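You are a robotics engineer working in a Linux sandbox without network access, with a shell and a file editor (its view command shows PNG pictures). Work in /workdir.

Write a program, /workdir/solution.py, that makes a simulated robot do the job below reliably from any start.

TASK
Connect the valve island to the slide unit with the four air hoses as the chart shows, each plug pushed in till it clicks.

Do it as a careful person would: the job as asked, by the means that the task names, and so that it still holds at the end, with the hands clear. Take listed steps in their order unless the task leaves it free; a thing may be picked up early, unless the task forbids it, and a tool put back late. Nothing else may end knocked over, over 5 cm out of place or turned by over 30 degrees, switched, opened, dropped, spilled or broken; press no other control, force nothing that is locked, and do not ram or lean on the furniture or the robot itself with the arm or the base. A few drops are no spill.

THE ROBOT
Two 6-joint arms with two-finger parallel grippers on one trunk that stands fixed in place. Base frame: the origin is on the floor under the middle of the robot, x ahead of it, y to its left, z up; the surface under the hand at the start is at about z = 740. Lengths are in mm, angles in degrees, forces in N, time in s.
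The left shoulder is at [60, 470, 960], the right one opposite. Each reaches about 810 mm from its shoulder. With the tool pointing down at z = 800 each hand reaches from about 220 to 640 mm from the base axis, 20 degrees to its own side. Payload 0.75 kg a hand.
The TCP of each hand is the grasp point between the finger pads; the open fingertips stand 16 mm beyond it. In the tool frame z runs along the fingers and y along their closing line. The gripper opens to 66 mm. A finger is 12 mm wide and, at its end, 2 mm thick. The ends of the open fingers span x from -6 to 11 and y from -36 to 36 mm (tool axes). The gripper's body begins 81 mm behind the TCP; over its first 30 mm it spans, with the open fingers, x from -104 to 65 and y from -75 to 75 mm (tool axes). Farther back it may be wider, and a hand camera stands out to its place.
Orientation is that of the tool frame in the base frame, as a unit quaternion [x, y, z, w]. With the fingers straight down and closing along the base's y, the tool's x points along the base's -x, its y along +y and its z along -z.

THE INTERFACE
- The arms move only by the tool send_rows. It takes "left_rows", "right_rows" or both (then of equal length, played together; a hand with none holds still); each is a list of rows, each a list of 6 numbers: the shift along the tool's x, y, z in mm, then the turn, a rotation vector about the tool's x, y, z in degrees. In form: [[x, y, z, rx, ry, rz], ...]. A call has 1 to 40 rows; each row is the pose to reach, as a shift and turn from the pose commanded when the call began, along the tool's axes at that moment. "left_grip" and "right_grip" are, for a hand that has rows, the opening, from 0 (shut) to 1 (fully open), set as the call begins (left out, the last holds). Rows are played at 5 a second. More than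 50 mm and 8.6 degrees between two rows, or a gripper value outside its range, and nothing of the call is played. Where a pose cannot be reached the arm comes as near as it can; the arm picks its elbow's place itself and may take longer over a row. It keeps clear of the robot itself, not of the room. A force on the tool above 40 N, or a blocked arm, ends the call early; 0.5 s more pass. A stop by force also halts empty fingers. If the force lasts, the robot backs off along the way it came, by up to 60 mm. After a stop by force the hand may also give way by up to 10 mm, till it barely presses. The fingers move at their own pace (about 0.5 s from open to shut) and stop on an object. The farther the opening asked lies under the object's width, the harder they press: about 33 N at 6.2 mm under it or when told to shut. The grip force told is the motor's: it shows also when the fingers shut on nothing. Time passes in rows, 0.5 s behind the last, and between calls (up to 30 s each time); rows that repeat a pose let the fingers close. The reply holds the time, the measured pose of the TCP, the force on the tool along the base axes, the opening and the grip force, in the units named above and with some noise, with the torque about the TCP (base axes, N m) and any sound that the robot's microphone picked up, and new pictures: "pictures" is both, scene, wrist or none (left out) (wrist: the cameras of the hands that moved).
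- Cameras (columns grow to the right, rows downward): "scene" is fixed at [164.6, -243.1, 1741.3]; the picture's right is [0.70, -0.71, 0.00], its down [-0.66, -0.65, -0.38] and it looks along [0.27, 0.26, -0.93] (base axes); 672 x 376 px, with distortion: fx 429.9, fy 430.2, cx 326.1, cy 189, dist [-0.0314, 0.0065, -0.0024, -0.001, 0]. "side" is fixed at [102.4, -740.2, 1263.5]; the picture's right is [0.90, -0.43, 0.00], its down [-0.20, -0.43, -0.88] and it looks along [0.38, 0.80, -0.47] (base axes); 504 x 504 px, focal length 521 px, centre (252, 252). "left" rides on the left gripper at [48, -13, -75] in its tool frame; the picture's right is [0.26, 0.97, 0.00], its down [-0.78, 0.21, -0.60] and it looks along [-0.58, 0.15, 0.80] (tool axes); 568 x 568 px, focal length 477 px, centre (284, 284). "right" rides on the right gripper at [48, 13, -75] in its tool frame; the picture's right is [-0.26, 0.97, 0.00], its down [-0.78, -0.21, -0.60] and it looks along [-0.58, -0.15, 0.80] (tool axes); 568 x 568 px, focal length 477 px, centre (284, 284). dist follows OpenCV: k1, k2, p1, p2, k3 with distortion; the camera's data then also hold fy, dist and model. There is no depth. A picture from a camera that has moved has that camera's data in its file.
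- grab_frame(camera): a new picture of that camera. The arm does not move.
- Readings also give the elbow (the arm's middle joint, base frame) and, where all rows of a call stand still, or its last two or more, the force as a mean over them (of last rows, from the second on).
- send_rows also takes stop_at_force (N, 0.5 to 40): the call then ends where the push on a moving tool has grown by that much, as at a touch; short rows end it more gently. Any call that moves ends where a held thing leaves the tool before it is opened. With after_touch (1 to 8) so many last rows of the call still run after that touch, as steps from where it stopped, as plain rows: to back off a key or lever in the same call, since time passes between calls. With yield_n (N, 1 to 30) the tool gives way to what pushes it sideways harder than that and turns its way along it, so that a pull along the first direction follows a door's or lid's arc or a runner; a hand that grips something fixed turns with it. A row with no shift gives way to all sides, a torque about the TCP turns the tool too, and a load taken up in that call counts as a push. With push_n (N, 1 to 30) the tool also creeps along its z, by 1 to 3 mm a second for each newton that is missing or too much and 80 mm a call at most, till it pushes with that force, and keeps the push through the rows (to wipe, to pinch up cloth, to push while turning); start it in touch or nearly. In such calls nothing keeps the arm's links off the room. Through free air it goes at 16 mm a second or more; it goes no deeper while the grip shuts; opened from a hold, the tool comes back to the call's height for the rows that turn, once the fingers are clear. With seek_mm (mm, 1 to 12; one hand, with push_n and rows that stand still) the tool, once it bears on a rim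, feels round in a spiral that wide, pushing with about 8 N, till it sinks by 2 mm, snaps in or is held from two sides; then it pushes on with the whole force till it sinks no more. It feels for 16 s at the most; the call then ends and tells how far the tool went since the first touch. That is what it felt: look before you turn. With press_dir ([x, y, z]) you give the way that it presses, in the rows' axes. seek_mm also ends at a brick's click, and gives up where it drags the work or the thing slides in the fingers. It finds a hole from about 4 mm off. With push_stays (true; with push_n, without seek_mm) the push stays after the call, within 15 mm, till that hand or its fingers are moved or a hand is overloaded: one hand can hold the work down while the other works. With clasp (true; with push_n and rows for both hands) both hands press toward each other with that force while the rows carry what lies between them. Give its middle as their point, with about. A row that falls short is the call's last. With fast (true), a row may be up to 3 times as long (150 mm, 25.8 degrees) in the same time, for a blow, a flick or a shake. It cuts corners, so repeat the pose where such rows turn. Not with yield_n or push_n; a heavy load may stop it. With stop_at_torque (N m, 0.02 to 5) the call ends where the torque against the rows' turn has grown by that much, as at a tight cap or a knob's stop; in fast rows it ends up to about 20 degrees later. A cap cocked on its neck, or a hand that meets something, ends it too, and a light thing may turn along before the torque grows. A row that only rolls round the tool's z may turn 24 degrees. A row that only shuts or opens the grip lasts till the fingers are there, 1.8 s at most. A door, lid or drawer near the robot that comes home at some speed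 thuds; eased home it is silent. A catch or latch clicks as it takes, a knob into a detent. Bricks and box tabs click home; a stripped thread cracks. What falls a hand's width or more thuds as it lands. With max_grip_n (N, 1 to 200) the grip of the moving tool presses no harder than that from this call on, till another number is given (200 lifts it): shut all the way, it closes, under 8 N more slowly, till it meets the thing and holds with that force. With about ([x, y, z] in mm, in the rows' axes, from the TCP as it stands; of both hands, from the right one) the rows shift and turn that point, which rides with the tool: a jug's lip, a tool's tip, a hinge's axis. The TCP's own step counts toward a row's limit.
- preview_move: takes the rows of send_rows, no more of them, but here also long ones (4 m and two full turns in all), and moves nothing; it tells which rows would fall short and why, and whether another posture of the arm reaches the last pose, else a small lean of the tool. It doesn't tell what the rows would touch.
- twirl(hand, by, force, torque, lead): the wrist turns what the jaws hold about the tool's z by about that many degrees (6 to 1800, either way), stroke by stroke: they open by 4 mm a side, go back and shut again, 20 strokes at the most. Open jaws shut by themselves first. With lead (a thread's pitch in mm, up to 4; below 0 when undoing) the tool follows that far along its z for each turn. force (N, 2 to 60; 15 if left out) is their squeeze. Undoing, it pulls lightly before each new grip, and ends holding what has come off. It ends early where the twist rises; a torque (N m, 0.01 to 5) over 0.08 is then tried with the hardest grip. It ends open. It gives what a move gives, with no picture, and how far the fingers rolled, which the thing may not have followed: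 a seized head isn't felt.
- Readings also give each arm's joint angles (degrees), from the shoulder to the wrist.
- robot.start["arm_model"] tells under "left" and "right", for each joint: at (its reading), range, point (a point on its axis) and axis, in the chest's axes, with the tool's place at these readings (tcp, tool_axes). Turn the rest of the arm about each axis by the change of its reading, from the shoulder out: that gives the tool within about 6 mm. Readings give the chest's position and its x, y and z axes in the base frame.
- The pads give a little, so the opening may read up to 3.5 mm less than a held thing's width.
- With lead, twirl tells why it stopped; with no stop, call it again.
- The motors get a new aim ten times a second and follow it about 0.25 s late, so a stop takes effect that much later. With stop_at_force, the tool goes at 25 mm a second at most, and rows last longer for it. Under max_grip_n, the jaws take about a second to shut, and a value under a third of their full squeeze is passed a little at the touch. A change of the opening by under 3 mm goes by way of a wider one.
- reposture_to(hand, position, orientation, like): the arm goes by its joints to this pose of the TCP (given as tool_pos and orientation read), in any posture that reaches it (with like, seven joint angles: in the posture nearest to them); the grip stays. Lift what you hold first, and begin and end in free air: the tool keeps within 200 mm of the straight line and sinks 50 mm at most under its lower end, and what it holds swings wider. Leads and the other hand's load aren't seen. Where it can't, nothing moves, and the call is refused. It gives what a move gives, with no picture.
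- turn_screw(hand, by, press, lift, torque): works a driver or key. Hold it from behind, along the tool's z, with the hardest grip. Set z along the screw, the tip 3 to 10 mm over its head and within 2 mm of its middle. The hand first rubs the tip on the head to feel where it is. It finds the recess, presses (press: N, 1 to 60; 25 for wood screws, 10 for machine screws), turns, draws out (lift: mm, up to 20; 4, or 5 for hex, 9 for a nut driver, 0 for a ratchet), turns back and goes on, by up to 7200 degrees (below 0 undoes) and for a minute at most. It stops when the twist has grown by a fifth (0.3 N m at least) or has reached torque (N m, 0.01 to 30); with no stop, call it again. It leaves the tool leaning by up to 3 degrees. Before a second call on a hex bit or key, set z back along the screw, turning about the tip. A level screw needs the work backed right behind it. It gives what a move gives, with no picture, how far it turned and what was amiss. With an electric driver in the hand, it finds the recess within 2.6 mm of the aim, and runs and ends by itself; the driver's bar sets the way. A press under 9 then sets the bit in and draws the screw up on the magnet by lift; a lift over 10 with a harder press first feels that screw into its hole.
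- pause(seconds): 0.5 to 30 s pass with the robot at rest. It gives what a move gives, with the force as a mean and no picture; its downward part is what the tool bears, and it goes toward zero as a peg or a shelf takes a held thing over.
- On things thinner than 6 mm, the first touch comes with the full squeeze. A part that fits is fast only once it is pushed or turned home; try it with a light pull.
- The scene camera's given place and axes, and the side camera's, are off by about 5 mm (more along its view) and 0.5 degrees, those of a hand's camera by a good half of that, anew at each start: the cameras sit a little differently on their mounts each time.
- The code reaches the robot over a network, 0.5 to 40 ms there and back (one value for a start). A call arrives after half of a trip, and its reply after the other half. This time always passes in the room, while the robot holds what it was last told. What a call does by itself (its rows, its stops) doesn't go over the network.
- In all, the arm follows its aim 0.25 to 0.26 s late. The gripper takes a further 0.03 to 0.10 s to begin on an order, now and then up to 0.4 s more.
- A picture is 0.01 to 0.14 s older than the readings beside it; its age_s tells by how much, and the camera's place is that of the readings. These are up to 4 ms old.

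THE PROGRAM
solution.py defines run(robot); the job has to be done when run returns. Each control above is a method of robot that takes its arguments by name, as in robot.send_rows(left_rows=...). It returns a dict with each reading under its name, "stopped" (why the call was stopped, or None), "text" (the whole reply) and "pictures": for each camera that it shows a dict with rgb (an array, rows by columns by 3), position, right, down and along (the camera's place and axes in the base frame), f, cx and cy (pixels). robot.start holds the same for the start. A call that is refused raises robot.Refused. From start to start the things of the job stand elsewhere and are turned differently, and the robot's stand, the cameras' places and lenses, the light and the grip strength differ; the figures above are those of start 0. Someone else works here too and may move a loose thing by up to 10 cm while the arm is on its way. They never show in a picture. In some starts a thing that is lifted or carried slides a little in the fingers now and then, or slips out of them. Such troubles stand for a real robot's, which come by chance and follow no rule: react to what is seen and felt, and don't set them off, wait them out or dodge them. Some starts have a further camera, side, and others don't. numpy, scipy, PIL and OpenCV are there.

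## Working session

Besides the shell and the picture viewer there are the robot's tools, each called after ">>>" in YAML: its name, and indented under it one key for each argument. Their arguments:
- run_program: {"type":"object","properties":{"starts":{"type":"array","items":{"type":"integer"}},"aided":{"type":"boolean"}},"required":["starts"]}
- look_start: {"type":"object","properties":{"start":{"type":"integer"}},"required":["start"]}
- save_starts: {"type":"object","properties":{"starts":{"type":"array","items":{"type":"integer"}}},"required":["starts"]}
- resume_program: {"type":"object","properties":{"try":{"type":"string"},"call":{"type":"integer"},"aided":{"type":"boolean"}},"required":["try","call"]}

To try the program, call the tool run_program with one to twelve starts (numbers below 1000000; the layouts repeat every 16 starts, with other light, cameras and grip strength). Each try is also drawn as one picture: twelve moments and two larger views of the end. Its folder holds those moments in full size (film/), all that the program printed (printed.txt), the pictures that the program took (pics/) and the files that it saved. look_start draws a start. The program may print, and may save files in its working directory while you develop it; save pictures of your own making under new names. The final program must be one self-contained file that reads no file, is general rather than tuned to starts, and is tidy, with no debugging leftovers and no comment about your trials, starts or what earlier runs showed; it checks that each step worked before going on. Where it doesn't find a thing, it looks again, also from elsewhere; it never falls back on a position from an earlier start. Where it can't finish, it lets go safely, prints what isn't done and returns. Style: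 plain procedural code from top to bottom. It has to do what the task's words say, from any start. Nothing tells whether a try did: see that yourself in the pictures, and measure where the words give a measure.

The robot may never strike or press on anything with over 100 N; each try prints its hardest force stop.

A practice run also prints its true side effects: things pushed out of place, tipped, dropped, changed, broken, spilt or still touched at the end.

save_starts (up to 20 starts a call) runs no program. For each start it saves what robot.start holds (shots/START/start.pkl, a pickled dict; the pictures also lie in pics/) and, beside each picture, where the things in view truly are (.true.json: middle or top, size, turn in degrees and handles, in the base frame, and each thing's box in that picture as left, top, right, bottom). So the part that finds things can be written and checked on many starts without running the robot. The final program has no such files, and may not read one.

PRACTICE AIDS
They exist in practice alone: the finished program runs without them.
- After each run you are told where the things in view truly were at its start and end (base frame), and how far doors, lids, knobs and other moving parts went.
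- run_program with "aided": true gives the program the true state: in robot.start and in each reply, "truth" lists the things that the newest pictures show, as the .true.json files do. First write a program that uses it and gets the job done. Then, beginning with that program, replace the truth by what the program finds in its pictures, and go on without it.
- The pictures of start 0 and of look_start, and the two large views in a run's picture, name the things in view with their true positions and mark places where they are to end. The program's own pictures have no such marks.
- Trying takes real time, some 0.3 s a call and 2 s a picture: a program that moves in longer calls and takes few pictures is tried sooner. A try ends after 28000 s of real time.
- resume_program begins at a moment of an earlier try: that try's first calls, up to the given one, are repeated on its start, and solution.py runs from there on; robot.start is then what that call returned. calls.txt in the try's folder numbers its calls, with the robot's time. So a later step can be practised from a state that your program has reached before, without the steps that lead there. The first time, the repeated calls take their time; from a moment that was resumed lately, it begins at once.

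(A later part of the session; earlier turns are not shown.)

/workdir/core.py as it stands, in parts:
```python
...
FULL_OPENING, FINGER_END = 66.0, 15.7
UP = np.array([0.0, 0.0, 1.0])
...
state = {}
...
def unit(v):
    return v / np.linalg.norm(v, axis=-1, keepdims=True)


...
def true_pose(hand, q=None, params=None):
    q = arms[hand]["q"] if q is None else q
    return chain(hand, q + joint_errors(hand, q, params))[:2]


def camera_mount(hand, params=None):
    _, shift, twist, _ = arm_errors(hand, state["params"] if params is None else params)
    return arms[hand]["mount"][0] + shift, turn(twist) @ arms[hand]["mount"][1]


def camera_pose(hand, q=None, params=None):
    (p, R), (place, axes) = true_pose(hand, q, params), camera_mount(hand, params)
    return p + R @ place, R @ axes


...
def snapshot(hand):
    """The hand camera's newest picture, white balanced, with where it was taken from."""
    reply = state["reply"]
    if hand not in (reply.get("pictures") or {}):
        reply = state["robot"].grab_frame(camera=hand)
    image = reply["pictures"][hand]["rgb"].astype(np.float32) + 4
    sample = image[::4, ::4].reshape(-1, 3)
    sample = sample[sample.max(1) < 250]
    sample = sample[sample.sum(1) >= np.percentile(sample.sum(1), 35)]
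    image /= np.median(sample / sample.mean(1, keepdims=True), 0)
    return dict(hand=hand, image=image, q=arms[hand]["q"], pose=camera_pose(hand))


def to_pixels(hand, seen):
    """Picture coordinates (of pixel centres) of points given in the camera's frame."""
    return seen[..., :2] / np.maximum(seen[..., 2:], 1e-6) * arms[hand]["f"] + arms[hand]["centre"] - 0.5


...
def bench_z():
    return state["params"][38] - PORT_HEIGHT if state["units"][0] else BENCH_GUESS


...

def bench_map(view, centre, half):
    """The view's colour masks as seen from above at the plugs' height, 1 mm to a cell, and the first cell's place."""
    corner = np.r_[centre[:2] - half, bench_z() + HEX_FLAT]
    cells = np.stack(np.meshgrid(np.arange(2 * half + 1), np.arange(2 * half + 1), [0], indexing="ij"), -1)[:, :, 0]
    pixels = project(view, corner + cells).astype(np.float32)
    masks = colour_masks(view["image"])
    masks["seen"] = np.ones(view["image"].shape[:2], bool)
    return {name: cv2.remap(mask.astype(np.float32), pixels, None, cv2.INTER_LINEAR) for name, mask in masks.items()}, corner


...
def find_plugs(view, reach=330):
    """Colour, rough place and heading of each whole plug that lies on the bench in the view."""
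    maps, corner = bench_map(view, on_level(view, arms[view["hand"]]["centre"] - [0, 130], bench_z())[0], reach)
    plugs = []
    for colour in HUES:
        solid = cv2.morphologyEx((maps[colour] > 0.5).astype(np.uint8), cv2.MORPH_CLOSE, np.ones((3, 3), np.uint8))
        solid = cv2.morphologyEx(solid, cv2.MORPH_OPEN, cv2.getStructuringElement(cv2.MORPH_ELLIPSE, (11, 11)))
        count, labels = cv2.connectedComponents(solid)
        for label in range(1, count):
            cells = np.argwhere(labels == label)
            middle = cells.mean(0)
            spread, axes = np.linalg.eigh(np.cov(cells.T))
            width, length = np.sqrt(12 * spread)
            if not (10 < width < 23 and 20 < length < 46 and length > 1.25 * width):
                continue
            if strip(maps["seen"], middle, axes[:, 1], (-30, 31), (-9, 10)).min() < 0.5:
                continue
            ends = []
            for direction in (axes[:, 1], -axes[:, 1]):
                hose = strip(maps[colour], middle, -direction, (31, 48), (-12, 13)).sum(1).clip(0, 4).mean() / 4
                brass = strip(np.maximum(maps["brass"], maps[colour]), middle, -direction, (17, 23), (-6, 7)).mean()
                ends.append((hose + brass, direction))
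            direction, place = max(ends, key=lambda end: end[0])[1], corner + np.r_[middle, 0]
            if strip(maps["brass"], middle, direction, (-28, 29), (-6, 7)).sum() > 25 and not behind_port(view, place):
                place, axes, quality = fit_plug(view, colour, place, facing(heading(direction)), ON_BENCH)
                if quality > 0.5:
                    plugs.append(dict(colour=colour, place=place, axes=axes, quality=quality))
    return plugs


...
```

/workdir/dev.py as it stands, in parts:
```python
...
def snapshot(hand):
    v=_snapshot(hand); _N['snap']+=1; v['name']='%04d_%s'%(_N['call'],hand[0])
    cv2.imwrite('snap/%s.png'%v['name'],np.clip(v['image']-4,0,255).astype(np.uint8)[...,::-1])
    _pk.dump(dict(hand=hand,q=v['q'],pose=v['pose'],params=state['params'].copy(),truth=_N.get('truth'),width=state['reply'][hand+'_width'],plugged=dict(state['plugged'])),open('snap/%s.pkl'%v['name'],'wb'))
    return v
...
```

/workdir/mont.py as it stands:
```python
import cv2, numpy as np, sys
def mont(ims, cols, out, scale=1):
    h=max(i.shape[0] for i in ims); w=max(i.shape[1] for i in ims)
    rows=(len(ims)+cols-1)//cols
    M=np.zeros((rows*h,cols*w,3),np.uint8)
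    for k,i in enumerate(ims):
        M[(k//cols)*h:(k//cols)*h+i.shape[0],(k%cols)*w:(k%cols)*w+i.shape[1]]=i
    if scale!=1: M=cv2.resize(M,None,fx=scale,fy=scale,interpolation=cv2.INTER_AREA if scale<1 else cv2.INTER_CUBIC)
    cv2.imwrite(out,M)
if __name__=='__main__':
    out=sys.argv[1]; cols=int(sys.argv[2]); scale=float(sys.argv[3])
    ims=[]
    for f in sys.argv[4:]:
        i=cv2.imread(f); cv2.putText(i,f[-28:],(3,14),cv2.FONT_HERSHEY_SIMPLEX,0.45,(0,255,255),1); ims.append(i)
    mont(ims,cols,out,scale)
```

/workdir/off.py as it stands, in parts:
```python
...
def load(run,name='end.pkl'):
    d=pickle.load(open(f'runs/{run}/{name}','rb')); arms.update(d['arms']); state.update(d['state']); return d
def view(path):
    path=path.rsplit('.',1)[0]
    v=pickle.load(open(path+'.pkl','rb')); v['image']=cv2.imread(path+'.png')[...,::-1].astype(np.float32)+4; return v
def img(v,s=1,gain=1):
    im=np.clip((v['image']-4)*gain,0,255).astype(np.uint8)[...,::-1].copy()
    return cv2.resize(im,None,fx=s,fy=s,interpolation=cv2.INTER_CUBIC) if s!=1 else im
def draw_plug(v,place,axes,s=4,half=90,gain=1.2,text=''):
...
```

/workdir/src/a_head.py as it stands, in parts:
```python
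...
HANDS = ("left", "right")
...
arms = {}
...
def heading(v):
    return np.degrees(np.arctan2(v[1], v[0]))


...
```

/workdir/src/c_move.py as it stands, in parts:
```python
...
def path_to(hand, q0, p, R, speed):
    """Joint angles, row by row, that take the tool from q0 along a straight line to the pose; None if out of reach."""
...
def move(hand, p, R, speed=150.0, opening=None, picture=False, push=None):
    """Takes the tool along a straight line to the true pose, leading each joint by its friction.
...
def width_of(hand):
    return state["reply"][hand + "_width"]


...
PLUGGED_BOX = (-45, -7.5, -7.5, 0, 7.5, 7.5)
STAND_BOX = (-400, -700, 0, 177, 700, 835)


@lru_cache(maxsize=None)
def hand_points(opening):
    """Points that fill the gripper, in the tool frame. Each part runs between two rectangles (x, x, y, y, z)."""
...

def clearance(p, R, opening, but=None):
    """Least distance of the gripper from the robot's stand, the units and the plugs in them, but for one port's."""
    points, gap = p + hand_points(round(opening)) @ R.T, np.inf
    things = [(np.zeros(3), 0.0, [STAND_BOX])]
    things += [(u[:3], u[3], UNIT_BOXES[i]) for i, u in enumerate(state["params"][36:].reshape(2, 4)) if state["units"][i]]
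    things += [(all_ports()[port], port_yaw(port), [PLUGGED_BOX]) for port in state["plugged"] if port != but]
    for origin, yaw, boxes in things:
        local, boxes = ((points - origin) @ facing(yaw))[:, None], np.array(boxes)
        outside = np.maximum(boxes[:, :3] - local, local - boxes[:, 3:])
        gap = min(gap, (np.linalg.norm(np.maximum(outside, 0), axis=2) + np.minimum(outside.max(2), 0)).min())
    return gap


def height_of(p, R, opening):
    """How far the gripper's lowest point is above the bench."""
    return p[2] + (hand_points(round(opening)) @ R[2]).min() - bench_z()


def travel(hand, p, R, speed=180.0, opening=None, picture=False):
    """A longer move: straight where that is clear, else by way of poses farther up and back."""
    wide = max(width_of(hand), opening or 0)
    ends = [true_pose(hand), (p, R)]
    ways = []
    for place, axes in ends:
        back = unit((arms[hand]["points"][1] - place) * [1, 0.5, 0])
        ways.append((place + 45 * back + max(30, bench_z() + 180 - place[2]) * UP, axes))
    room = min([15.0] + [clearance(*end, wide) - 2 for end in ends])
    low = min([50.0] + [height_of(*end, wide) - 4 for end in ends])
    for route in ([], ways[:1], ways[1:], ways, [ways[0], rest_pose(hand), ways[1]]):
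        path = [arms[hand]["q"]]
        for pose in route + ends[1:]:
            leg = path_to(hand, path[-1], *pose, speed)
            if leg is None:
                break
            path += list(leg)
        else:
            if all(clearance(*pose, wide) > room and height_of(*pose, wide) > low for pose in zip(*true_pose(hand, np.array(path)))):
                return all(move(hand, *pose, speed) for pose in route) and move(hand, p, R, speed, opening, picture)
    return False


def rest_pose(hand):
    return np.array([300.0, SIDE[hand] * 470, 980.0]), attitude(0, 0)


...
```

View /workdir/v/m.png

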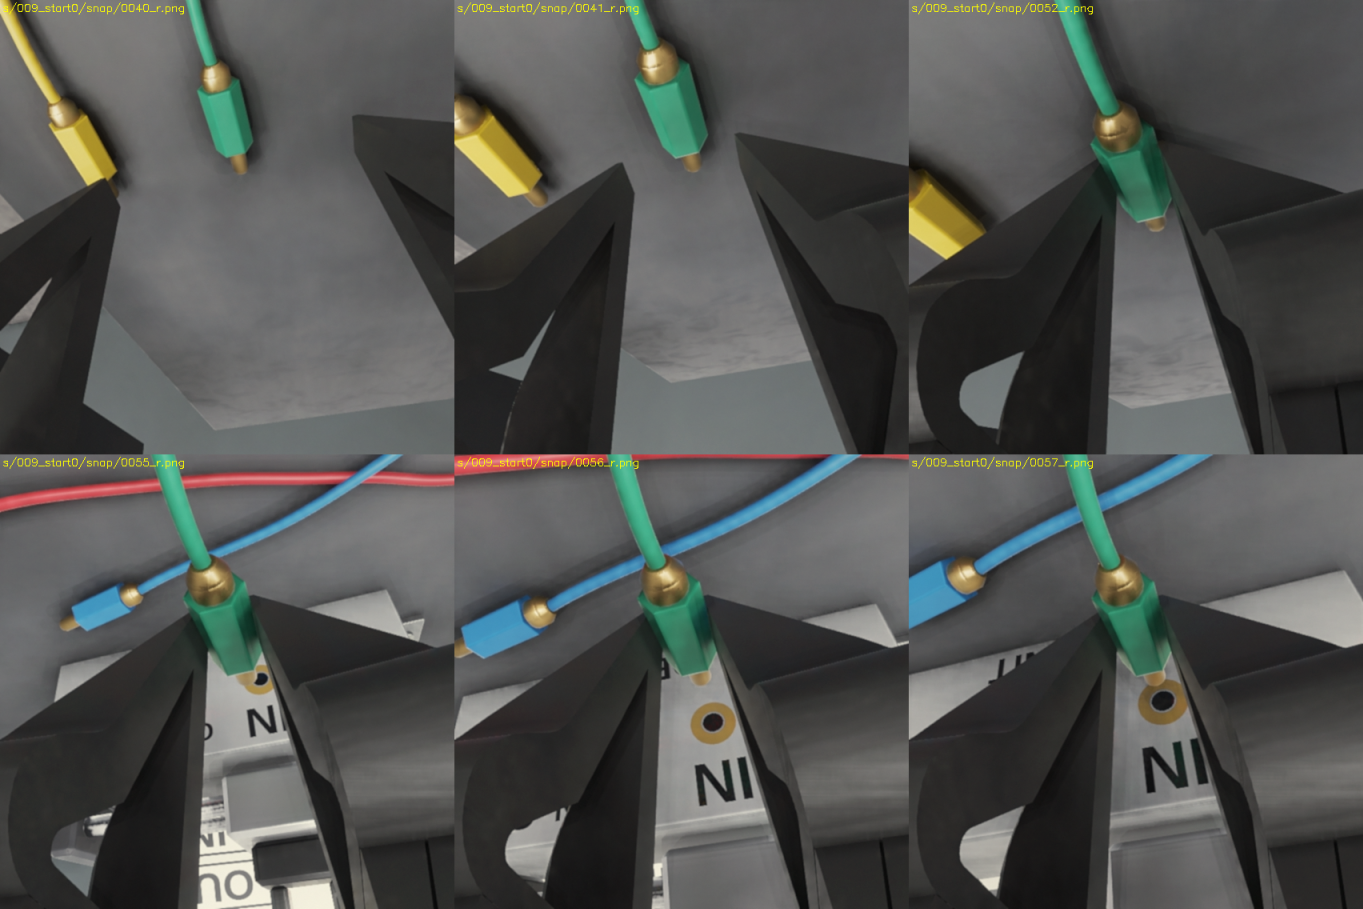

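View /workdir/v/lay.png

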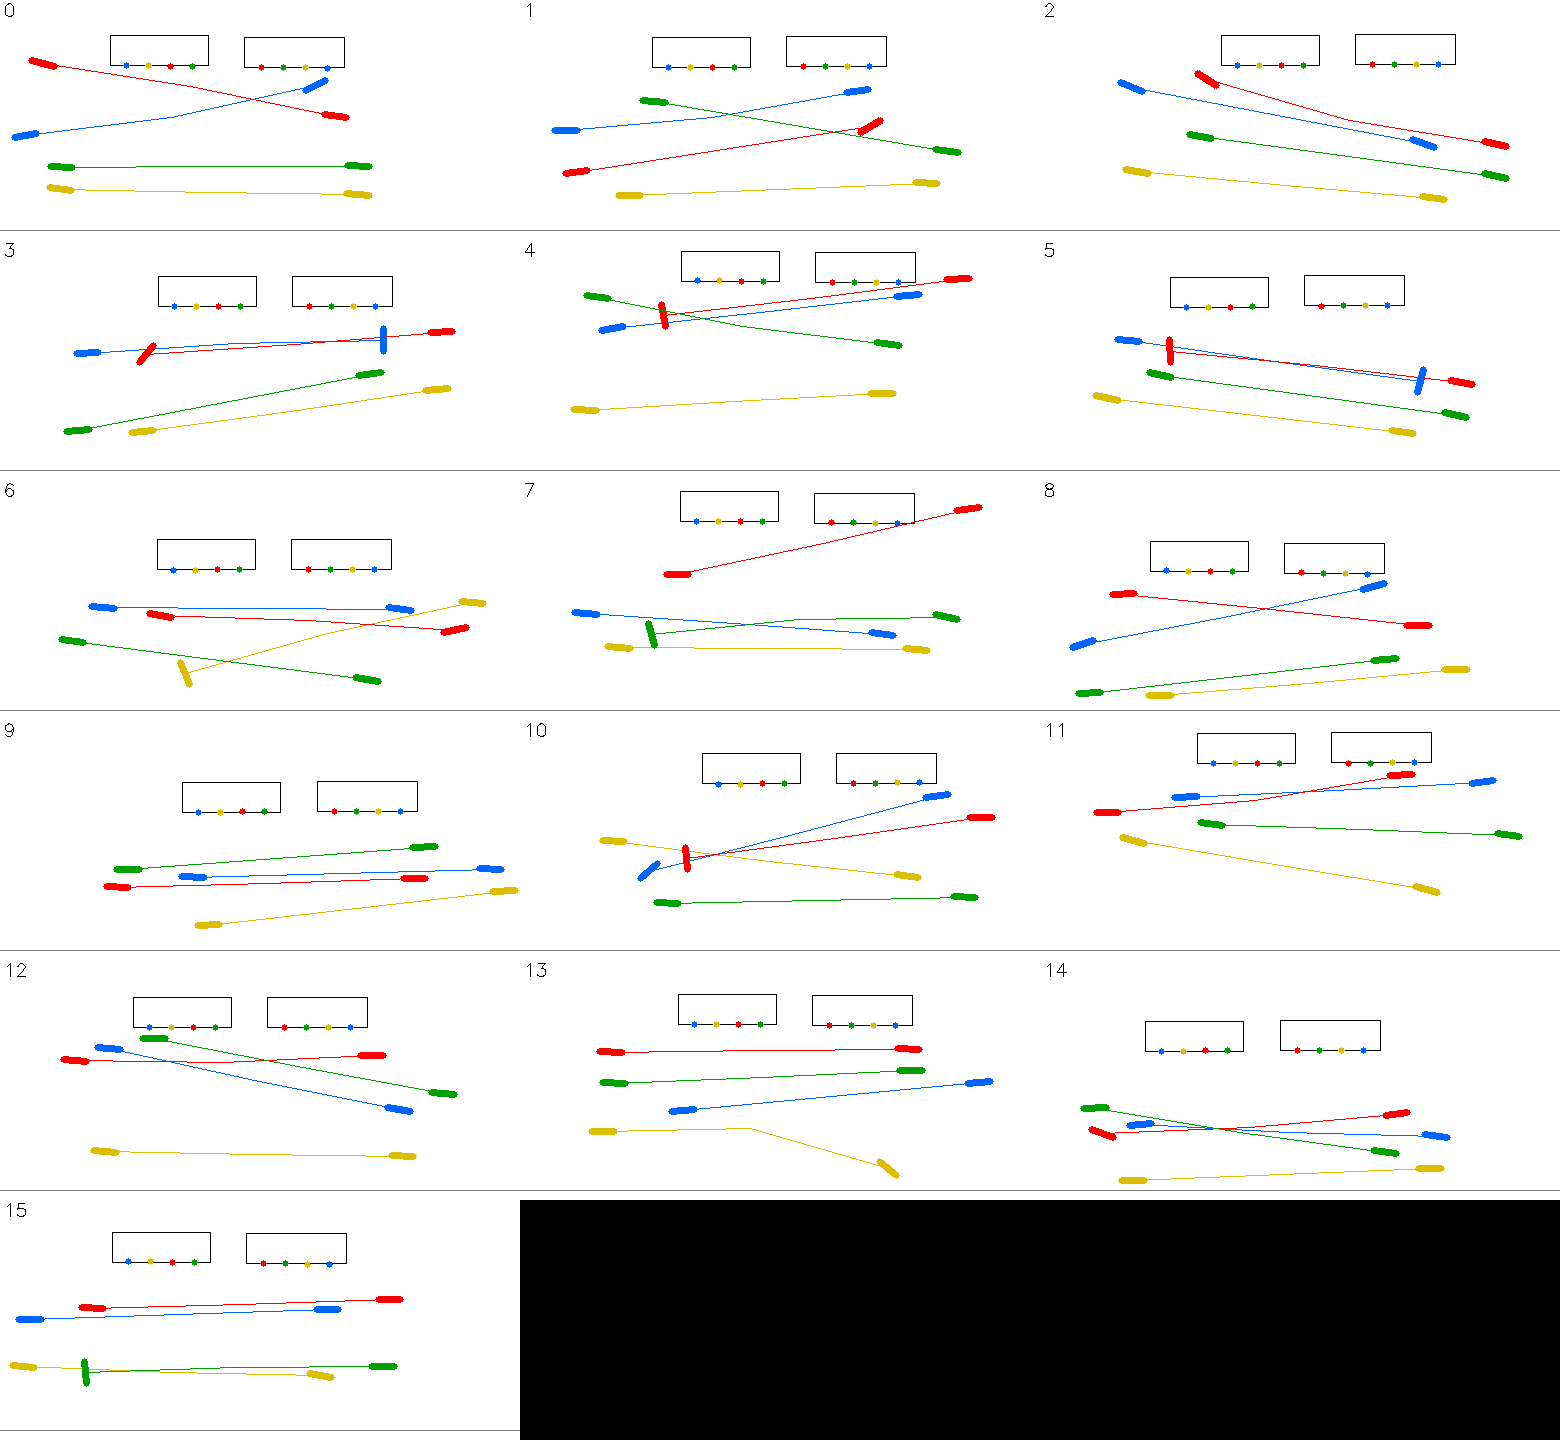

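```bash
cd /workdir && for r in 010 011 012 013; do echo == $r; grep -v " tip " runs/${r}_start0/out.txt | cut -c1-210 | tail -n 22; done; python3 - <<'E'
from off import *
load('015_start40')
for h in HANDS: print(arms[h]['range'].T, arms[h]['points'][1], arms[h]['hand_length'], arms[h]['length'])
E
```

```text
== 010
[58 204s] -4 [-4.7  -0.66  0.02] F [-1.1 -1.4  1.2] T [-0.03  0.03 -0.07] w 13.5 g 32.8
[59 205s] -2 [-3.19 -0.47 -0.33] F [-2.4 -2.2  0.3] T [-0.01 -0.01  0.02] w 13.5 g 32.9
[60 207s] 0 [-1.04  0.14 -0.6 ] F [-2.5 -0.5  0.6] T [ 0.02 -0.03  0.05] w 13.5 g 33.2
[61 209s] 2 [ 1.7  -0.37 -0.6 ] F [-2.5 -2.5  1. ] T [ 0.02 -0.06  0.03] w 13.5 g 32.8
[62 210s] 4 [ 3.7  -0.57 -0.45] F [-2.2 -1.3  0.9] T [ 0.06 -0.05  0.  ] w 13.5 g 32.8
[63 212s] 6 [ 5.94 -0.34 -0.16] F [-4.2 -3.5  1.1] T [ 0.02 -0.09 -0.01] w 13.5 g 32.8
[64 214s] 8 [ 6.82 -0.4  -0.17] F [-5.8 -4.4  2.1] T [ 0.01 -0.05 -0.03] w 13.5 g 33.0
[65 216s] 10 [ 9.71 -0.4  -0.38] F [-6.1 -3.1  2.2] T [ 0.03  0.03 -0.04] w 13.5 g 33.4
[66 217s] 12 [10.6  -0.1  -0.03] F [-8.  -4.6 -0.1] T [-0.13  0.03 -0.06] w 13.5 g 32.6
[67 219s] 14 [12.23 -0.01 -0.38] F [-12.5  -7.5   6.1] T [-0.05 -0.02 -0.15] w 13.5 g 33.3
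[68 221s] 16 [12.59  0.26 -0.59] F [-14.5  -9.2   6.8] T [-0.09 -0.02 -0.11] w 13.5 g 33.0
[69 223s] 18 [13.58  0.3  -1.2 ] F [-15.   -8.7   7. ] T [-0.07  0.06 -0.15] w 13.5 g 33.1
[70 223s] TEXT ['heard: snap']
[70 225s] 20 [15.41 -0.12 -1.26] F [-12.7  -7.    5. ] T [-0.08  0.12 -0.18] w 13.5 g 32.9
[71 227s] 22 [16.69  0.2  -1.3 ] F [-21.1 -12.1  10.8] T [-0.11  0.07 -0.12] w 13.5 g 32.7
[72 228s] 14 [16.07 -0.16 -1.12] F [ 3.5  1.6 -2.7] T [-0.06  0.18  0.03] w 13.5 g 33.1
[73 230s] 12 [15.89 -0.3  -0.98] F [ 7.4  3.9 -3.6] T [-0.01  0.16  0.03] w 13.5 g 32.9
[74 232s] 10 [12.62 -0.59 -0.32] F [12.3  7.6 -6.8] T [0.09 0.01 0.15] w 13.5 g 33.0
[75 232s] TEXT ['heard: pop']
[75 234s] 8 [ 5.59 -0.51 -0.33] F [ 4.1  2.9 -2.3] T [ 0.07 -0.01  0.01] w 13.5 g 33.1
[76 236s] 6 [ 6.34 -0.65  0.  ] F [-5.9 -2.5 -4.5] T [-0.08  0.22 -0.05] w 13.5 g 33.5
[77 236s] TEXT ['taken']
== 011
[40 164s] [ 310.54   81.54 1047.1 ] 2.21
== 012
[58 204s] ring [ 0.    0.21 -0.03] 28.94
[64 215s] (0, 0, 0, 0) [-5.42 -0.99 -0.4 ] [-2.34  0.44 -0.68] [ 0.09 -0.39 -0.13] [ 3.74 -0.3  -0.66] [ 5.09 -0.32 -1.15] F [-4.3 -3.   1.2]
[70 226s] (1, 0, 0, 0) [-5.35  0.97 -0.24] [-2.53  0.51  0.06] [ 0.64  1.62 -0.28] [ 2.8   1.66 -0.26] [ 2.66  3.63 -1.93] F [-7.5 -3.8  1.5]
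[76 237s] (2, 0, 0, 0) [-4.91  2.2  -0.52] [-1.91  2.65 -0.6 ] [ 0.72  1.9  -0.45] [ 2.65  2.1  -0.5 ] [ 2.66  3.99 -1.99] F [-7.9 -3.5  1.5]
[82 248s] (3, 0, 0, 0) [-4.81  2.81  0.5 ] [-2.39  3.18  0.21] [ 1.49  2.83 -0.39] [ 2.69  3.2  -1.18] [ 2.84  4.31 -2.31] F [-6.8 -2.7  1.1]
[88 260s] (-1, 0, 0, 0) [-5.39 -0.94  0.15] [-1.29 -0.78 -0.05] [-0.06 -1.   -0.18] [ 2.72 -0.6  -0.25] [ 4.58 -0.31 -1.01] F [-3.1 -2.1 -0.3]
[94 271s] (-2, 0, 0, 0) [-4.69 -0.87 -0.29] [-2.41 -2.25 -0.18] [ 0.88 -2.09  0.25] [ 2.42 -0.84 -0.69] [ 2.5   0.05 -2.8 ] F [-7.6 -3.4  1.9]
[100 282s] (-3, 0, 0, 0) [-5.29 -2.61  0.03] [-1.93 -4.25  0.11] [ 1.67 -2.85  0.31] [ 2.32 -2.76 -0.87] [ 2.37 -1.73 -2.59] F [-5.4 -2.5  0.6]
[106 293s] (0, 1, 0, 0) [-5.41 -0.23  0.86] [-1.97 -0.06  0.98] [0.96 0.13 1.37] [3.85 0.03 0.91] [ 5.94 -0.11  1.42] F [-5.7 -3.6  2.7]
[112 304s] (0, 2, 0, 0) [-5.85  0.6   1.68] [-2.44 -0.11  1.67] [1.14 0.32 1.31] [3.79 0.47 1.57] [ 5.99 -0.02  1.26] F [-5.5 -3.2  2. ]
[118 315s] (0, 3, 0, 0) [-6.07 -0.33  2.85] [-1.38 -0.67  3.26] [1.14 0.57 2.97] [3.21 0.4  2.37] [ 4.88 -0.16  1.48] F [-4.4 -3.1 -0.4]
[124 327s] (0, -1, 0, 0) [-4.66  0.56 -1.68] [-1.3   0.23 -0.49] [ 0.6  -0.21 -1.16] [ 2.38 -0.32 -1.7 ] [ 2.36  1.14 -3.04] F [-6.4 -3.8  1.4]
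[130 338s] (0, -2, 0, 0) [-5.15 -0.02 -2.75] [-2.    0.75 -2.05] [ 0.54 -0.07 -1.82] [ 2.4   0.65 -3.32] [ 2.39  1.38 -3.99] F [-8.5 -2.7  0.7]
[136 349s] (0, -3, 0, 0) [-4.6  -0.31 -3.28] [-2.16  0.26 -3.1 ] [ 1.13 -0.34 -2.7 ] [ 2.52  3.55 -2.75] [ 2.33  3.31 -4.65] F [-6.6 -3.1  1.3]
[142 360s] (0, 0, 5, 0) [-4.76 -0.34  0.11] [-1.82  0.31 -0.42] [ 1.24 -0.72  0.24] [ 3.63 -0.41  0.66] [5.46 0.12 1.37] F [-4.9 -3.7  2.6]
[148 371s] (0, 0, 0, 5) [-6.13 -0.31  0.43] [-2.12 -0.2  -0.72] [ 1.13 -0.61 -0.34] [3.43 0.27 0.49] [ 5.71 -0.19  1.08] F [-6.1 -4.9  3.3]
[154 382s] (0, 0, 10, 0) [-4.68  0.44  0.34] [-1.42 -0.15  1.05] [ 0.54 -0.42  0.31] [ 3.22  0.84 -0.14] [ 3.45  1.12 -0.06] F [-6.6 -3.1  2.7]
[160 394s] (0, 0, 0, 10) [-5.89  0.17  0.27] [-1.61 -0.77 -0.72] [ 0.9   0.12 -0.34] [ 2.5   0.43 -0.1 ] [ 3.06  0.8  -0.09] F [-10.1  -6.2   8. ]
== 013
[73 230s] (0, -2) lag [-2.03  0.12 -0.18 -0.5  -0.2   0.19] tau [ 2.19  0.8   1.73  0.68  0.75 -0.04] [16.37 -0.49 -0.57] F [-6.4  0.3  0.2] T [-0.03  0.14  0.03]
[74 232s] (0, -4) lag [-3.91  0.14 -0.28 -0.87 -0.    0.4 ] tau [ 4.87 -2.19  0.4   1.06  0.47 -0.05] [16.36 -0.71 -0.98] F [-10.6   3.3   6. ] T [-0.06  0.09  0.03]
[75 234s] (0, 0) lag [-0.1   0.15 -0.25 -0.3  -0.06 -0.19] tau [ 0.39 -1.13  0.02  0.15  0.37  0.03] [16.34 -0.08 -0.48] F [-2.4 -0.7  3. ] T [-0.04  0.15 -0.05]
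[76 236s] (0, 1) lag [ 0.83  0.14 -0.2  -0.11 -0.22 -0.21] tau [-0.51  2.81  1.8   0.17  0.43 -0.01] [16.18 -0.08 -0.33] F [ 0.  -1.2 -4.8] T [0.05 0.11 0.03]
[77 238s] (0, 0) lag [-0.2   0.12 -0.19  0.03 -0.2  -0.59] tau [-0.07  0.83  1.06  0.18  0.5   0.02] [16.29 -0.02 -0.39] F [-1.7 -1.3 -0.7] T [ 0.01  0.13 -0.02]
[78 240s] (3, 2) lag [ 0.22  0.21 -0.18  0.36  0.02  0.01] tau [ 0.01 -1.39 -0.44 -0.1   0.11 -0.  ] [16.41  0.   -0.3 ] F [-1.1 -0.7  2.9] T [-0.05 -0.05 -0.02]
[79 242s] (3, -2) lag [-0.51  0.11 -0.38 -0.57 -0.18 -0.48] tau [0.69 0.86 1.45 0.47 0.74 0.12] [16.21 -0.33 -0.5 ] F [-3.8 -0.8 -0.2] T [-0.06  0.19 -0.15]
[80 244s] (4, -2) lag [-0.06  0.13 -0.37 -0.28 -1.71 -0.31] tau [ 0.27 -1.75  3.78  0.39  3.1   0.06] [16.67 -0.02 -1.02] F [-15.2  -9.7   9. ] T [-0.24  0.12 -0.16]
[81 246s] (4, 1) lag [-0.17  0.15 -0.17 -0.08  0.61  0.28] tau [-0.36  2.48  0.5   0.05 -0.41 -0.04] [16.05 -0.48 -0.18] F [ 3.3  1.3 -5.6] T [0.13 0.06 0.1 ]
[82 248s] (5, 4) lag [-0.19  0.12 -0.09 -0.27 -0.28  0.83] tau [ 0.46  1.49  1.07  0.13  0.28 -0.12] [16.17  0.56 -0.07] F [-1.   0.1 -2.3] T [-0.08  0.08  0.1 ]
[83 249s] (5, -4) lag [-0.1   0.12 -0.11 -0.2  -0.42 -1.49] tau [0.02 0.04 1.61 0.3  1.09 0.16] [16.37 -0.74 -0.2 ] F [-5.2 -3.2  1.8] T [-0.02  0.03 -0.18]
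[84 251s] (0, 0) lag [-0.17  0.11 -0.16 -0.05 -0.29 -0.05] tau [0.82 0.98 0.84 0.35 0.27 0.05] [16.32 -0.31 -0.37] F [-1.8  0.7 -1.3] T [-0.05  0.11 -0.07]
[85 253s] 5 lag [-2.15 -0.02 -0.48 -0.95 -0.5   0.42] tau [2.8  0.83 3.   0.94 1.49 0.  ] [16.56 -0.81 -0.52] F [-11.2  -1.6   1.5] T [-0.02  0.07 -0.01]
[86 255s] 10 lag [-4.29 -0.15 -0.87 -1.35 -0.69  0.12] tau [ 4.95  1.91  3.96  1.61  1.62 -0.02] [16.54 -0.98 -0.6 ] F [-14.6   0.7   0.1] T [0.02 0.26 0.03]
[87 257s] 15 lag [-6.36 -0.28 -1.22 -1.96 -0.88  0.12] tau [ 8.06  2.67  5.32  2.47  2.07 -0.07] [16.78 -1.33 -0.67] F [-20.9   3.1   0. ] T [-0.01  0.44  0.07]
[88 257s] STOPPED stopped in row 5 (right hand): the arm was blocked; the commanded pose is now the measured one
[88 257s] TEXT ['stopped in row 5 (right hand): the arm was blocked; the commanded pose is now the measured one']
[88 258s] 20 lag [0.   1.21 0.37 0.08 0.07 0.  ] tau [ 0.17 -2.78 -0.7  -0.02  0.36  0.08] [16.64 -0.29 -0.22] F [-3.  -1.5  6.1] T [-0.04  0.01 -0.1 ]
[89 260s] 10 lag [-4.26 -0.12 -0.89 -1.43 -0.63  0.04] tau [ 5.39  3.36  4.36  1.77  1.53 -0.04] [16.69 -1.   -0.47] F [-13.6   2.4  -2.8] T [-0.08  0.39  0.01]
[90 262s] 0 lag [-0.12  0.13 -0.08 -0.19 -0.37 -0.19] tau [0.06 4.95 3.76 0.59 1.1  0.06] [16.57 -0.38  0.04] F [-3.1 -1.9 -7.7] T [ 0.02  0.18 -0.06]
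[91 262s] TEXT ['taken']
[92 264s] p [ 514.36 -166.86  791.72] F [-0.5  0.  -1.5] T [-0.06  0.01 -0.04] w 25.5 g 0.1
[[-175. -104.    2. -175. -105. -175.]
 [ 175.   70.  178.  175.  126.  175.]] [ 60.1 469.9 959.9] 199.72596225829034 605.8299363765815
[[-175. -104.    2. -175. -105. -175.]
 [ 175.   70.  178.  175.  126.  175.]] [  60.1 -470.1  959.9] 199.7172501312794 605.8993407263489
```

```bash
cd /workdir && cat > t18.py <<'E'
from off import *
import json
ims=[];n=0
for s in range(32,48):
    run=glob.glob(f'runs/01[45]_start{s}')[0][5:]; d=load(run)
    T=[t for t in json.load(open(f'shots/{s}/pics/000_scene.true.json'))['things'] if 'plug' in t['name']]
    cp=pickle.load(open(f'runs/{run}/cp_survey.pkl','rb'))['call']
    for f in sorted(glob.glob(f'runs/{run}/snap/*.png')):
        if int(os.path.basename(f)[:4])<=cp: continue
        v=view(f)
        for p in find_plugs(v):
            n+=1
            c=[t for t in T if t['name'].split()[0]==p['colour']]
            t=min(c,key=lambda t:np.linalg.norm(p['place']-t['centre']))
            e=np.linalg.norm((p['place']-t['centre'])[:2])
            out=np.sign(t['centre'][1]+100)*p['axes'][1,0]
            if e>12 or out<0.5:
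                v.pop('debug',None)
                print(s%16,f[-10:],p['colour'],p['place'],heading(p['axes'][:,0]),p['quality'],e)
                ims.append(draw_plug(v,p['place'],p['axes'],s=3,half=55,text='%d %s'%(s%16,p['colour'])))
print(n)
mont(ims,4,'v/m.png')
E
python3 t18.py
```

```text
2 0027_l.png red [499.85  68.21 744.96] -117.61172140785463 1.0 2.4971650784499997
4 0034_r.png green [ 449.02 -338.76  745.94] 82.5083025950483 1.0 4.060365726984471
6 0028_l.png blue [405.11 192.69 748.21] -90.80861215981541 0.7906976744186046 1.3148795271068463
8 0026_l.png red [432.57 227.6  750.67] -95.5100129498255 1.0 5.433556128896355
12 0026_l.png blue [478.92 180.51 748.2 ] -99.3618265563242 1.0 4.3476521997198
13 0026_l.png yellow [598.4   79.02 747.64] 86.29362075885732 0.6744186046511628 321.2549442867553
14 0033_r.png red [ 353.84 -313.23  746.84] 96.6829468244547 0.7105263157894737 1.8558636171471636
15 0026_l.png yellow [338.04 345.54 749.  ] 87.90863560285673 1.0 13.324480766522434
15 0026_l.png green [324.41 221.33 748.94] 92.27471695320551 0.9318181818181818 12.14590273230789
15 0026_l.png blue [431.26 330.94 748.98] 91.05449419334373 1.0 13.68106428312927
15 0027_l.png red [452.5  205.77 749.01] 90.39167655111451 1.0 12.54508828399036
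15 0027_l.png yellow [338.27 345.32 748.98] 87.9920291944507 0.9736842105263158 13.635249334241959
15 0027_l.png green [324.43 220.99 748.97] 92.49631311337679 1.0 12.373767723820428
15 0027_l.png blue [431.51 330.38 748.98] 90.83209606367868 0.9736842105263158 14.251088999114273
15 0028_l.png red [452.92 205.45 749.02] 91.05374618053342 1.0 13.069428119619447
15 0028_l.png green [324.59 220.44 748.96] 93.61141076450146 0.8461538461538461 12.860339377907591
298
```

View /workdir/v/m.png

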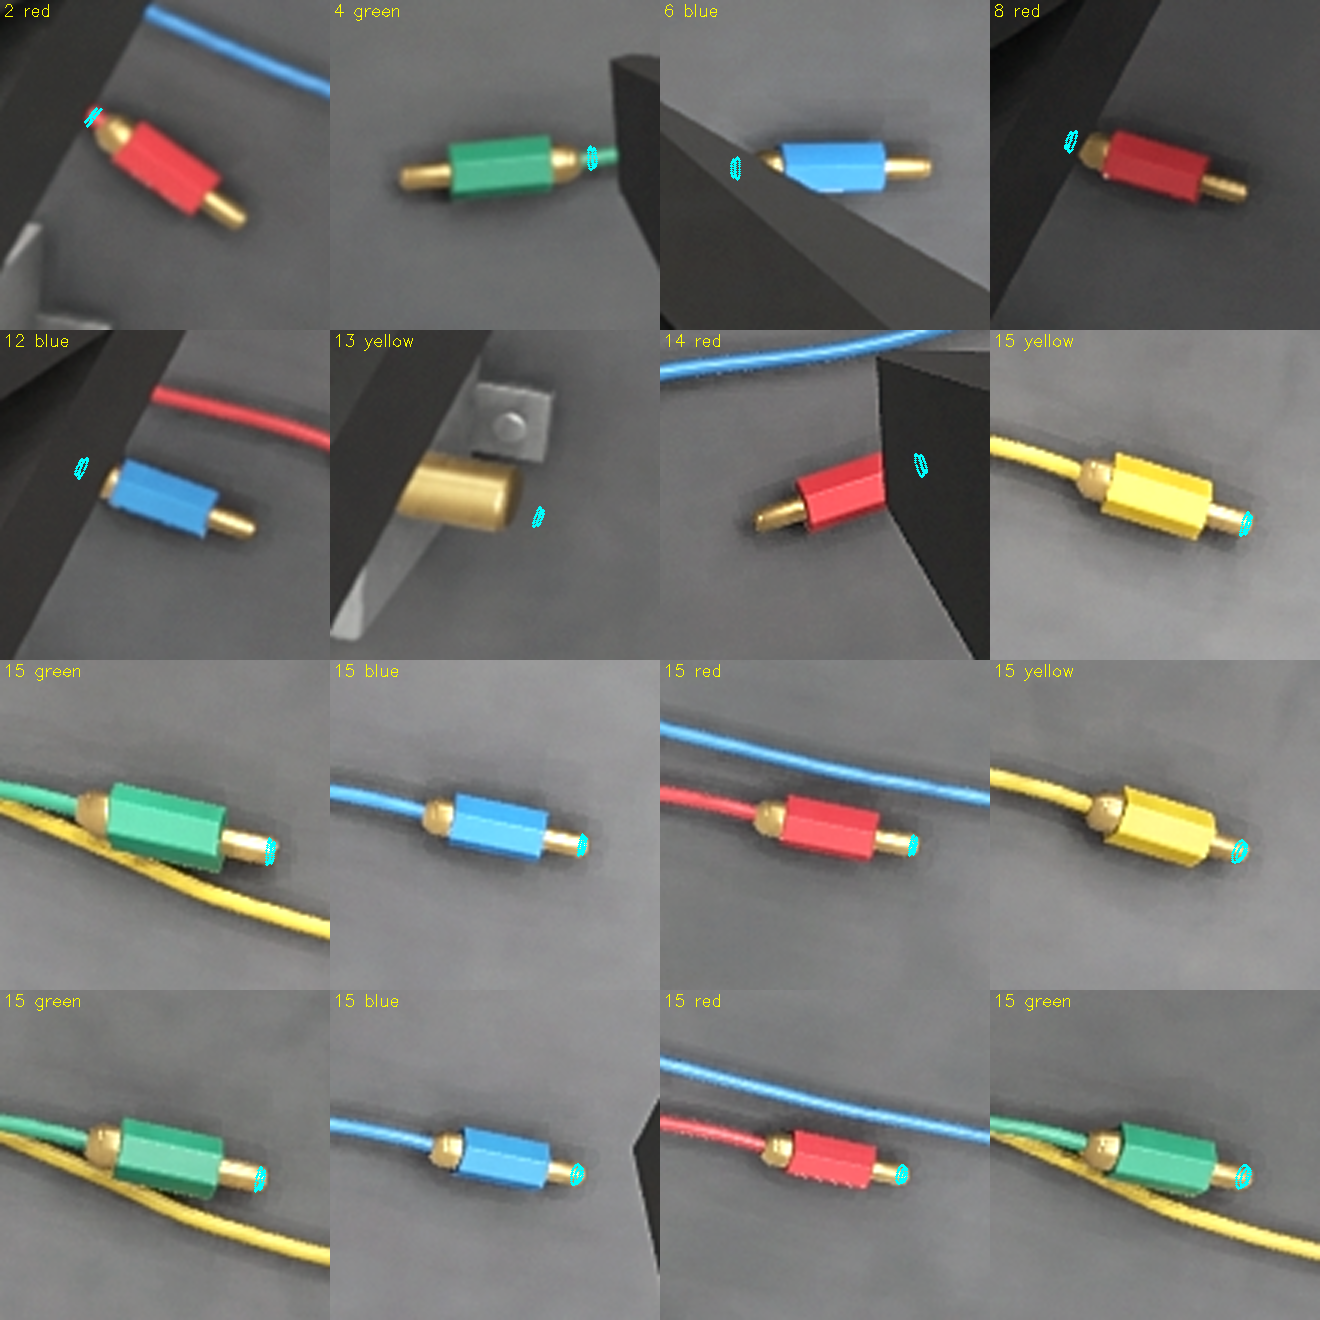

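```bash
cd /workdir && python3 - <<'E'
import re
s=open('src/c_move.py').read()
old=s[s.index('@lru_cache(maxsize=None)\ndef hand_points'):s.index('def clearance')]
new='''def finger_parts(opening):
    """The two fingers in the tool frame, as parts that each run between two rectangles (x, x, y, y, z)."""
    parts = []
    for way in (1, -1):
        inner = way * opening / 2
        root = (-29, 30, inner, inner + way * 27)
        parts += [((-3, 8, inner, inner + way * 2, FINGER_END), root + (-32,)), (root + (-32,), root + (-66,))]
    return parts


@lru_cache(maxsize=None)
def hand_points(opening):
    """Points that fill the gripper, in the tool frame."""
    points = []
    for near, far in np.array(BODY_PARTS + finger_parts(opening)):
        counts = (np.abs([far[1] - far[0], far[3] - far[2], far[4] - near[4]]) / 15).astype(int) + 2
        for x0, x1, y0, y1, z in np.linspace(near, far, counts[2]):
            points += [(x, y, z) for x in np.linspace(x0, x1, counts[0]) for y in np.linspace(y0, y1, counts[1])]
    return np.array(points)


'''
s=s.replace(old,new)
s=s.replace('''STAND_BOX = (-400, -700, 0, 177, 700, 835)
''','''STAND_BOX = (-400, -700, 0, 177, 700, 835)
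# The gripper's rail, drive, camera and wrist, given like the fingers' parts.
BODY_PARTS = [((-32, 25, -79, 79, -66), (-32, 25, -79, 79, -95)), ((-105, -60, -26, 26, -79), (-105, -40, -26, 26, -135)),
              ((35, 66, -26, 26, -62), (35, 66, -26, 26, -88)), ((-40, 40, -40, 40, -95), (-40, 40, -40, 40, -220))]
''')
old=s[s.index('def travel('):s.index('def rest_pose')]
new='''def travel(hand, p, R, speed=180.0, opening=None, picture=False, laden=False):
    """A longer move: straight where that is clear, else by way of poses farther up and back. Laden, it stays near."""
    wide = max(width_of(hand), opening or 0)
    ends, routes = [true_pose(hand), (p, R)], [[]]
    for back, height in ((50, 70), (100, 70), (45, 180)) if laden else ((45, 180),):
        ways = [(place + back * unit((arms[hand]["points"][1] - place) * [1, 0.5, 0])
                 + max(10 if laden else 30, bench_z() + height - place[2]) * UP, axes) for place, axes in ends]
        routes += [ways[:1], ways[1:], ways]
    if not laden:
        routes.append([ways[0], rest_pose(hand), ways[1]])
    room = min([28.0 if laden else 15.0] + [clearance(*end, wide) - 2 for end in ends])
    low = min([50.0] + [height_of(*end, wide) - 4 for end in ends])
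    for route in routes:
        path = [arms[hand]["q"]]
        for pose in route + ends[1:]:
            leg = path_to(hand, path[-1], *pose, speed)
            if leg is None:
                break
            path += list(leg)
        else:
            poses = zip(*true_pose(hand, np.array(path)))
            if all(clearance(*pose, wide) > room and height_of(*pose, wide) > low for pose in poses):
                return all(move(hand, *pose, speed) for pose in route) and move(hand, p, R, speed, opening, picture)
    return False


'''
s=s.replace(old,new)
open('src/c_move.py','w').write(s)

s=open('src/d_cal.py').read()
s=s.replace('return dict(hand=hand, image=image, q=arms[hand]["q"], pose=camera_pose(hand))','return dict(hand=hand, image=image, q=arms[hand]["q"], pose=camera_pose(hand), opening=width_of(hand))')
open('src/d_cal.py','w').write(s)

s=open('src/e_plug.py').read()
s=s.replace('''def bench_map(view''','''def past_fingers(view):
    """Which pixels the hand's own fingers leave free."""
    (place, axes), free = camera_mount(view["hand"]), np.ones(view["image"].shape[:2], np.uint8)
    for part in finger_parts(view["opening"]):
        corners = np.array([(x, y, side[4]) for side in part for x in side[:2] for y in side[2:4]])
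        pixels = to_pixels(view["hand"], (corners - place) @ axes).clip(-9000, 9000).astype(np.int32)
        cv2.fillConvexPoly(free, cv2.convexHull(pixels), 0)
    return cv2.erode(free, np.ones((9, 9), np.uint8)) > 0


def bench_map(view''')
s=s.replace('masks["seen"] = np.ones(view["image"].shape[:2], bool)','masks["seen"] = past_fingers(view)')
s=s.replace('(-30, 31), (-9, 10)).min() < 0.5','(-36, 37), (-8, 9)).min() < 0.5')
open('src/e_plug.py','w').write(s)
s=open('dev.py').read()
s=s.replace("width=state['reply'][hand+'_width'],","opening=state['reply'][hand+'_width'],")
open('dev.py','w').write(s)
s=open('off.py').read()
s=s.replace("v['image']=cv2","v.setdefault('opening',v.get('width',66)); v['image']=cv2")
open('off.py','w').write(s)
E
cat src/*.py > core.py
cat > t19.py <<'E'
from off import *
load('015_start40'); ims=[]
for f in ('015_start40/snap/0026_l','015_start40/snap/0033_r','009_start0/snap/0041_r','009_start0/snap/0056_r'):
    if f.startswith('009'): load('009_start0'); state['plugged']={}
    v=view('runs/'+f+'.png'); state['params']=v['params']; im=img(v,1,1.5); m=past_fingers(v)
    cv2.drawContours(im,cv2.findContours(m.astype(np.uint8),cv2.RETR_LIST,cv2.CHAIN_APPROX_NONE)[0],-1,(0,255,255),1); ims.append(im)
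mont(ims,4,'v/m.png',0.6)
E
python3 t19.py; sed -i 's/if e>12 or/if e>20 or/' t18.py; sed -i "s/mont(ims,4,'v\/m.png')/ims and mont(ims,4,'v\/m2.png')/" t18.py; python3 t18.py
```

```text
245
```

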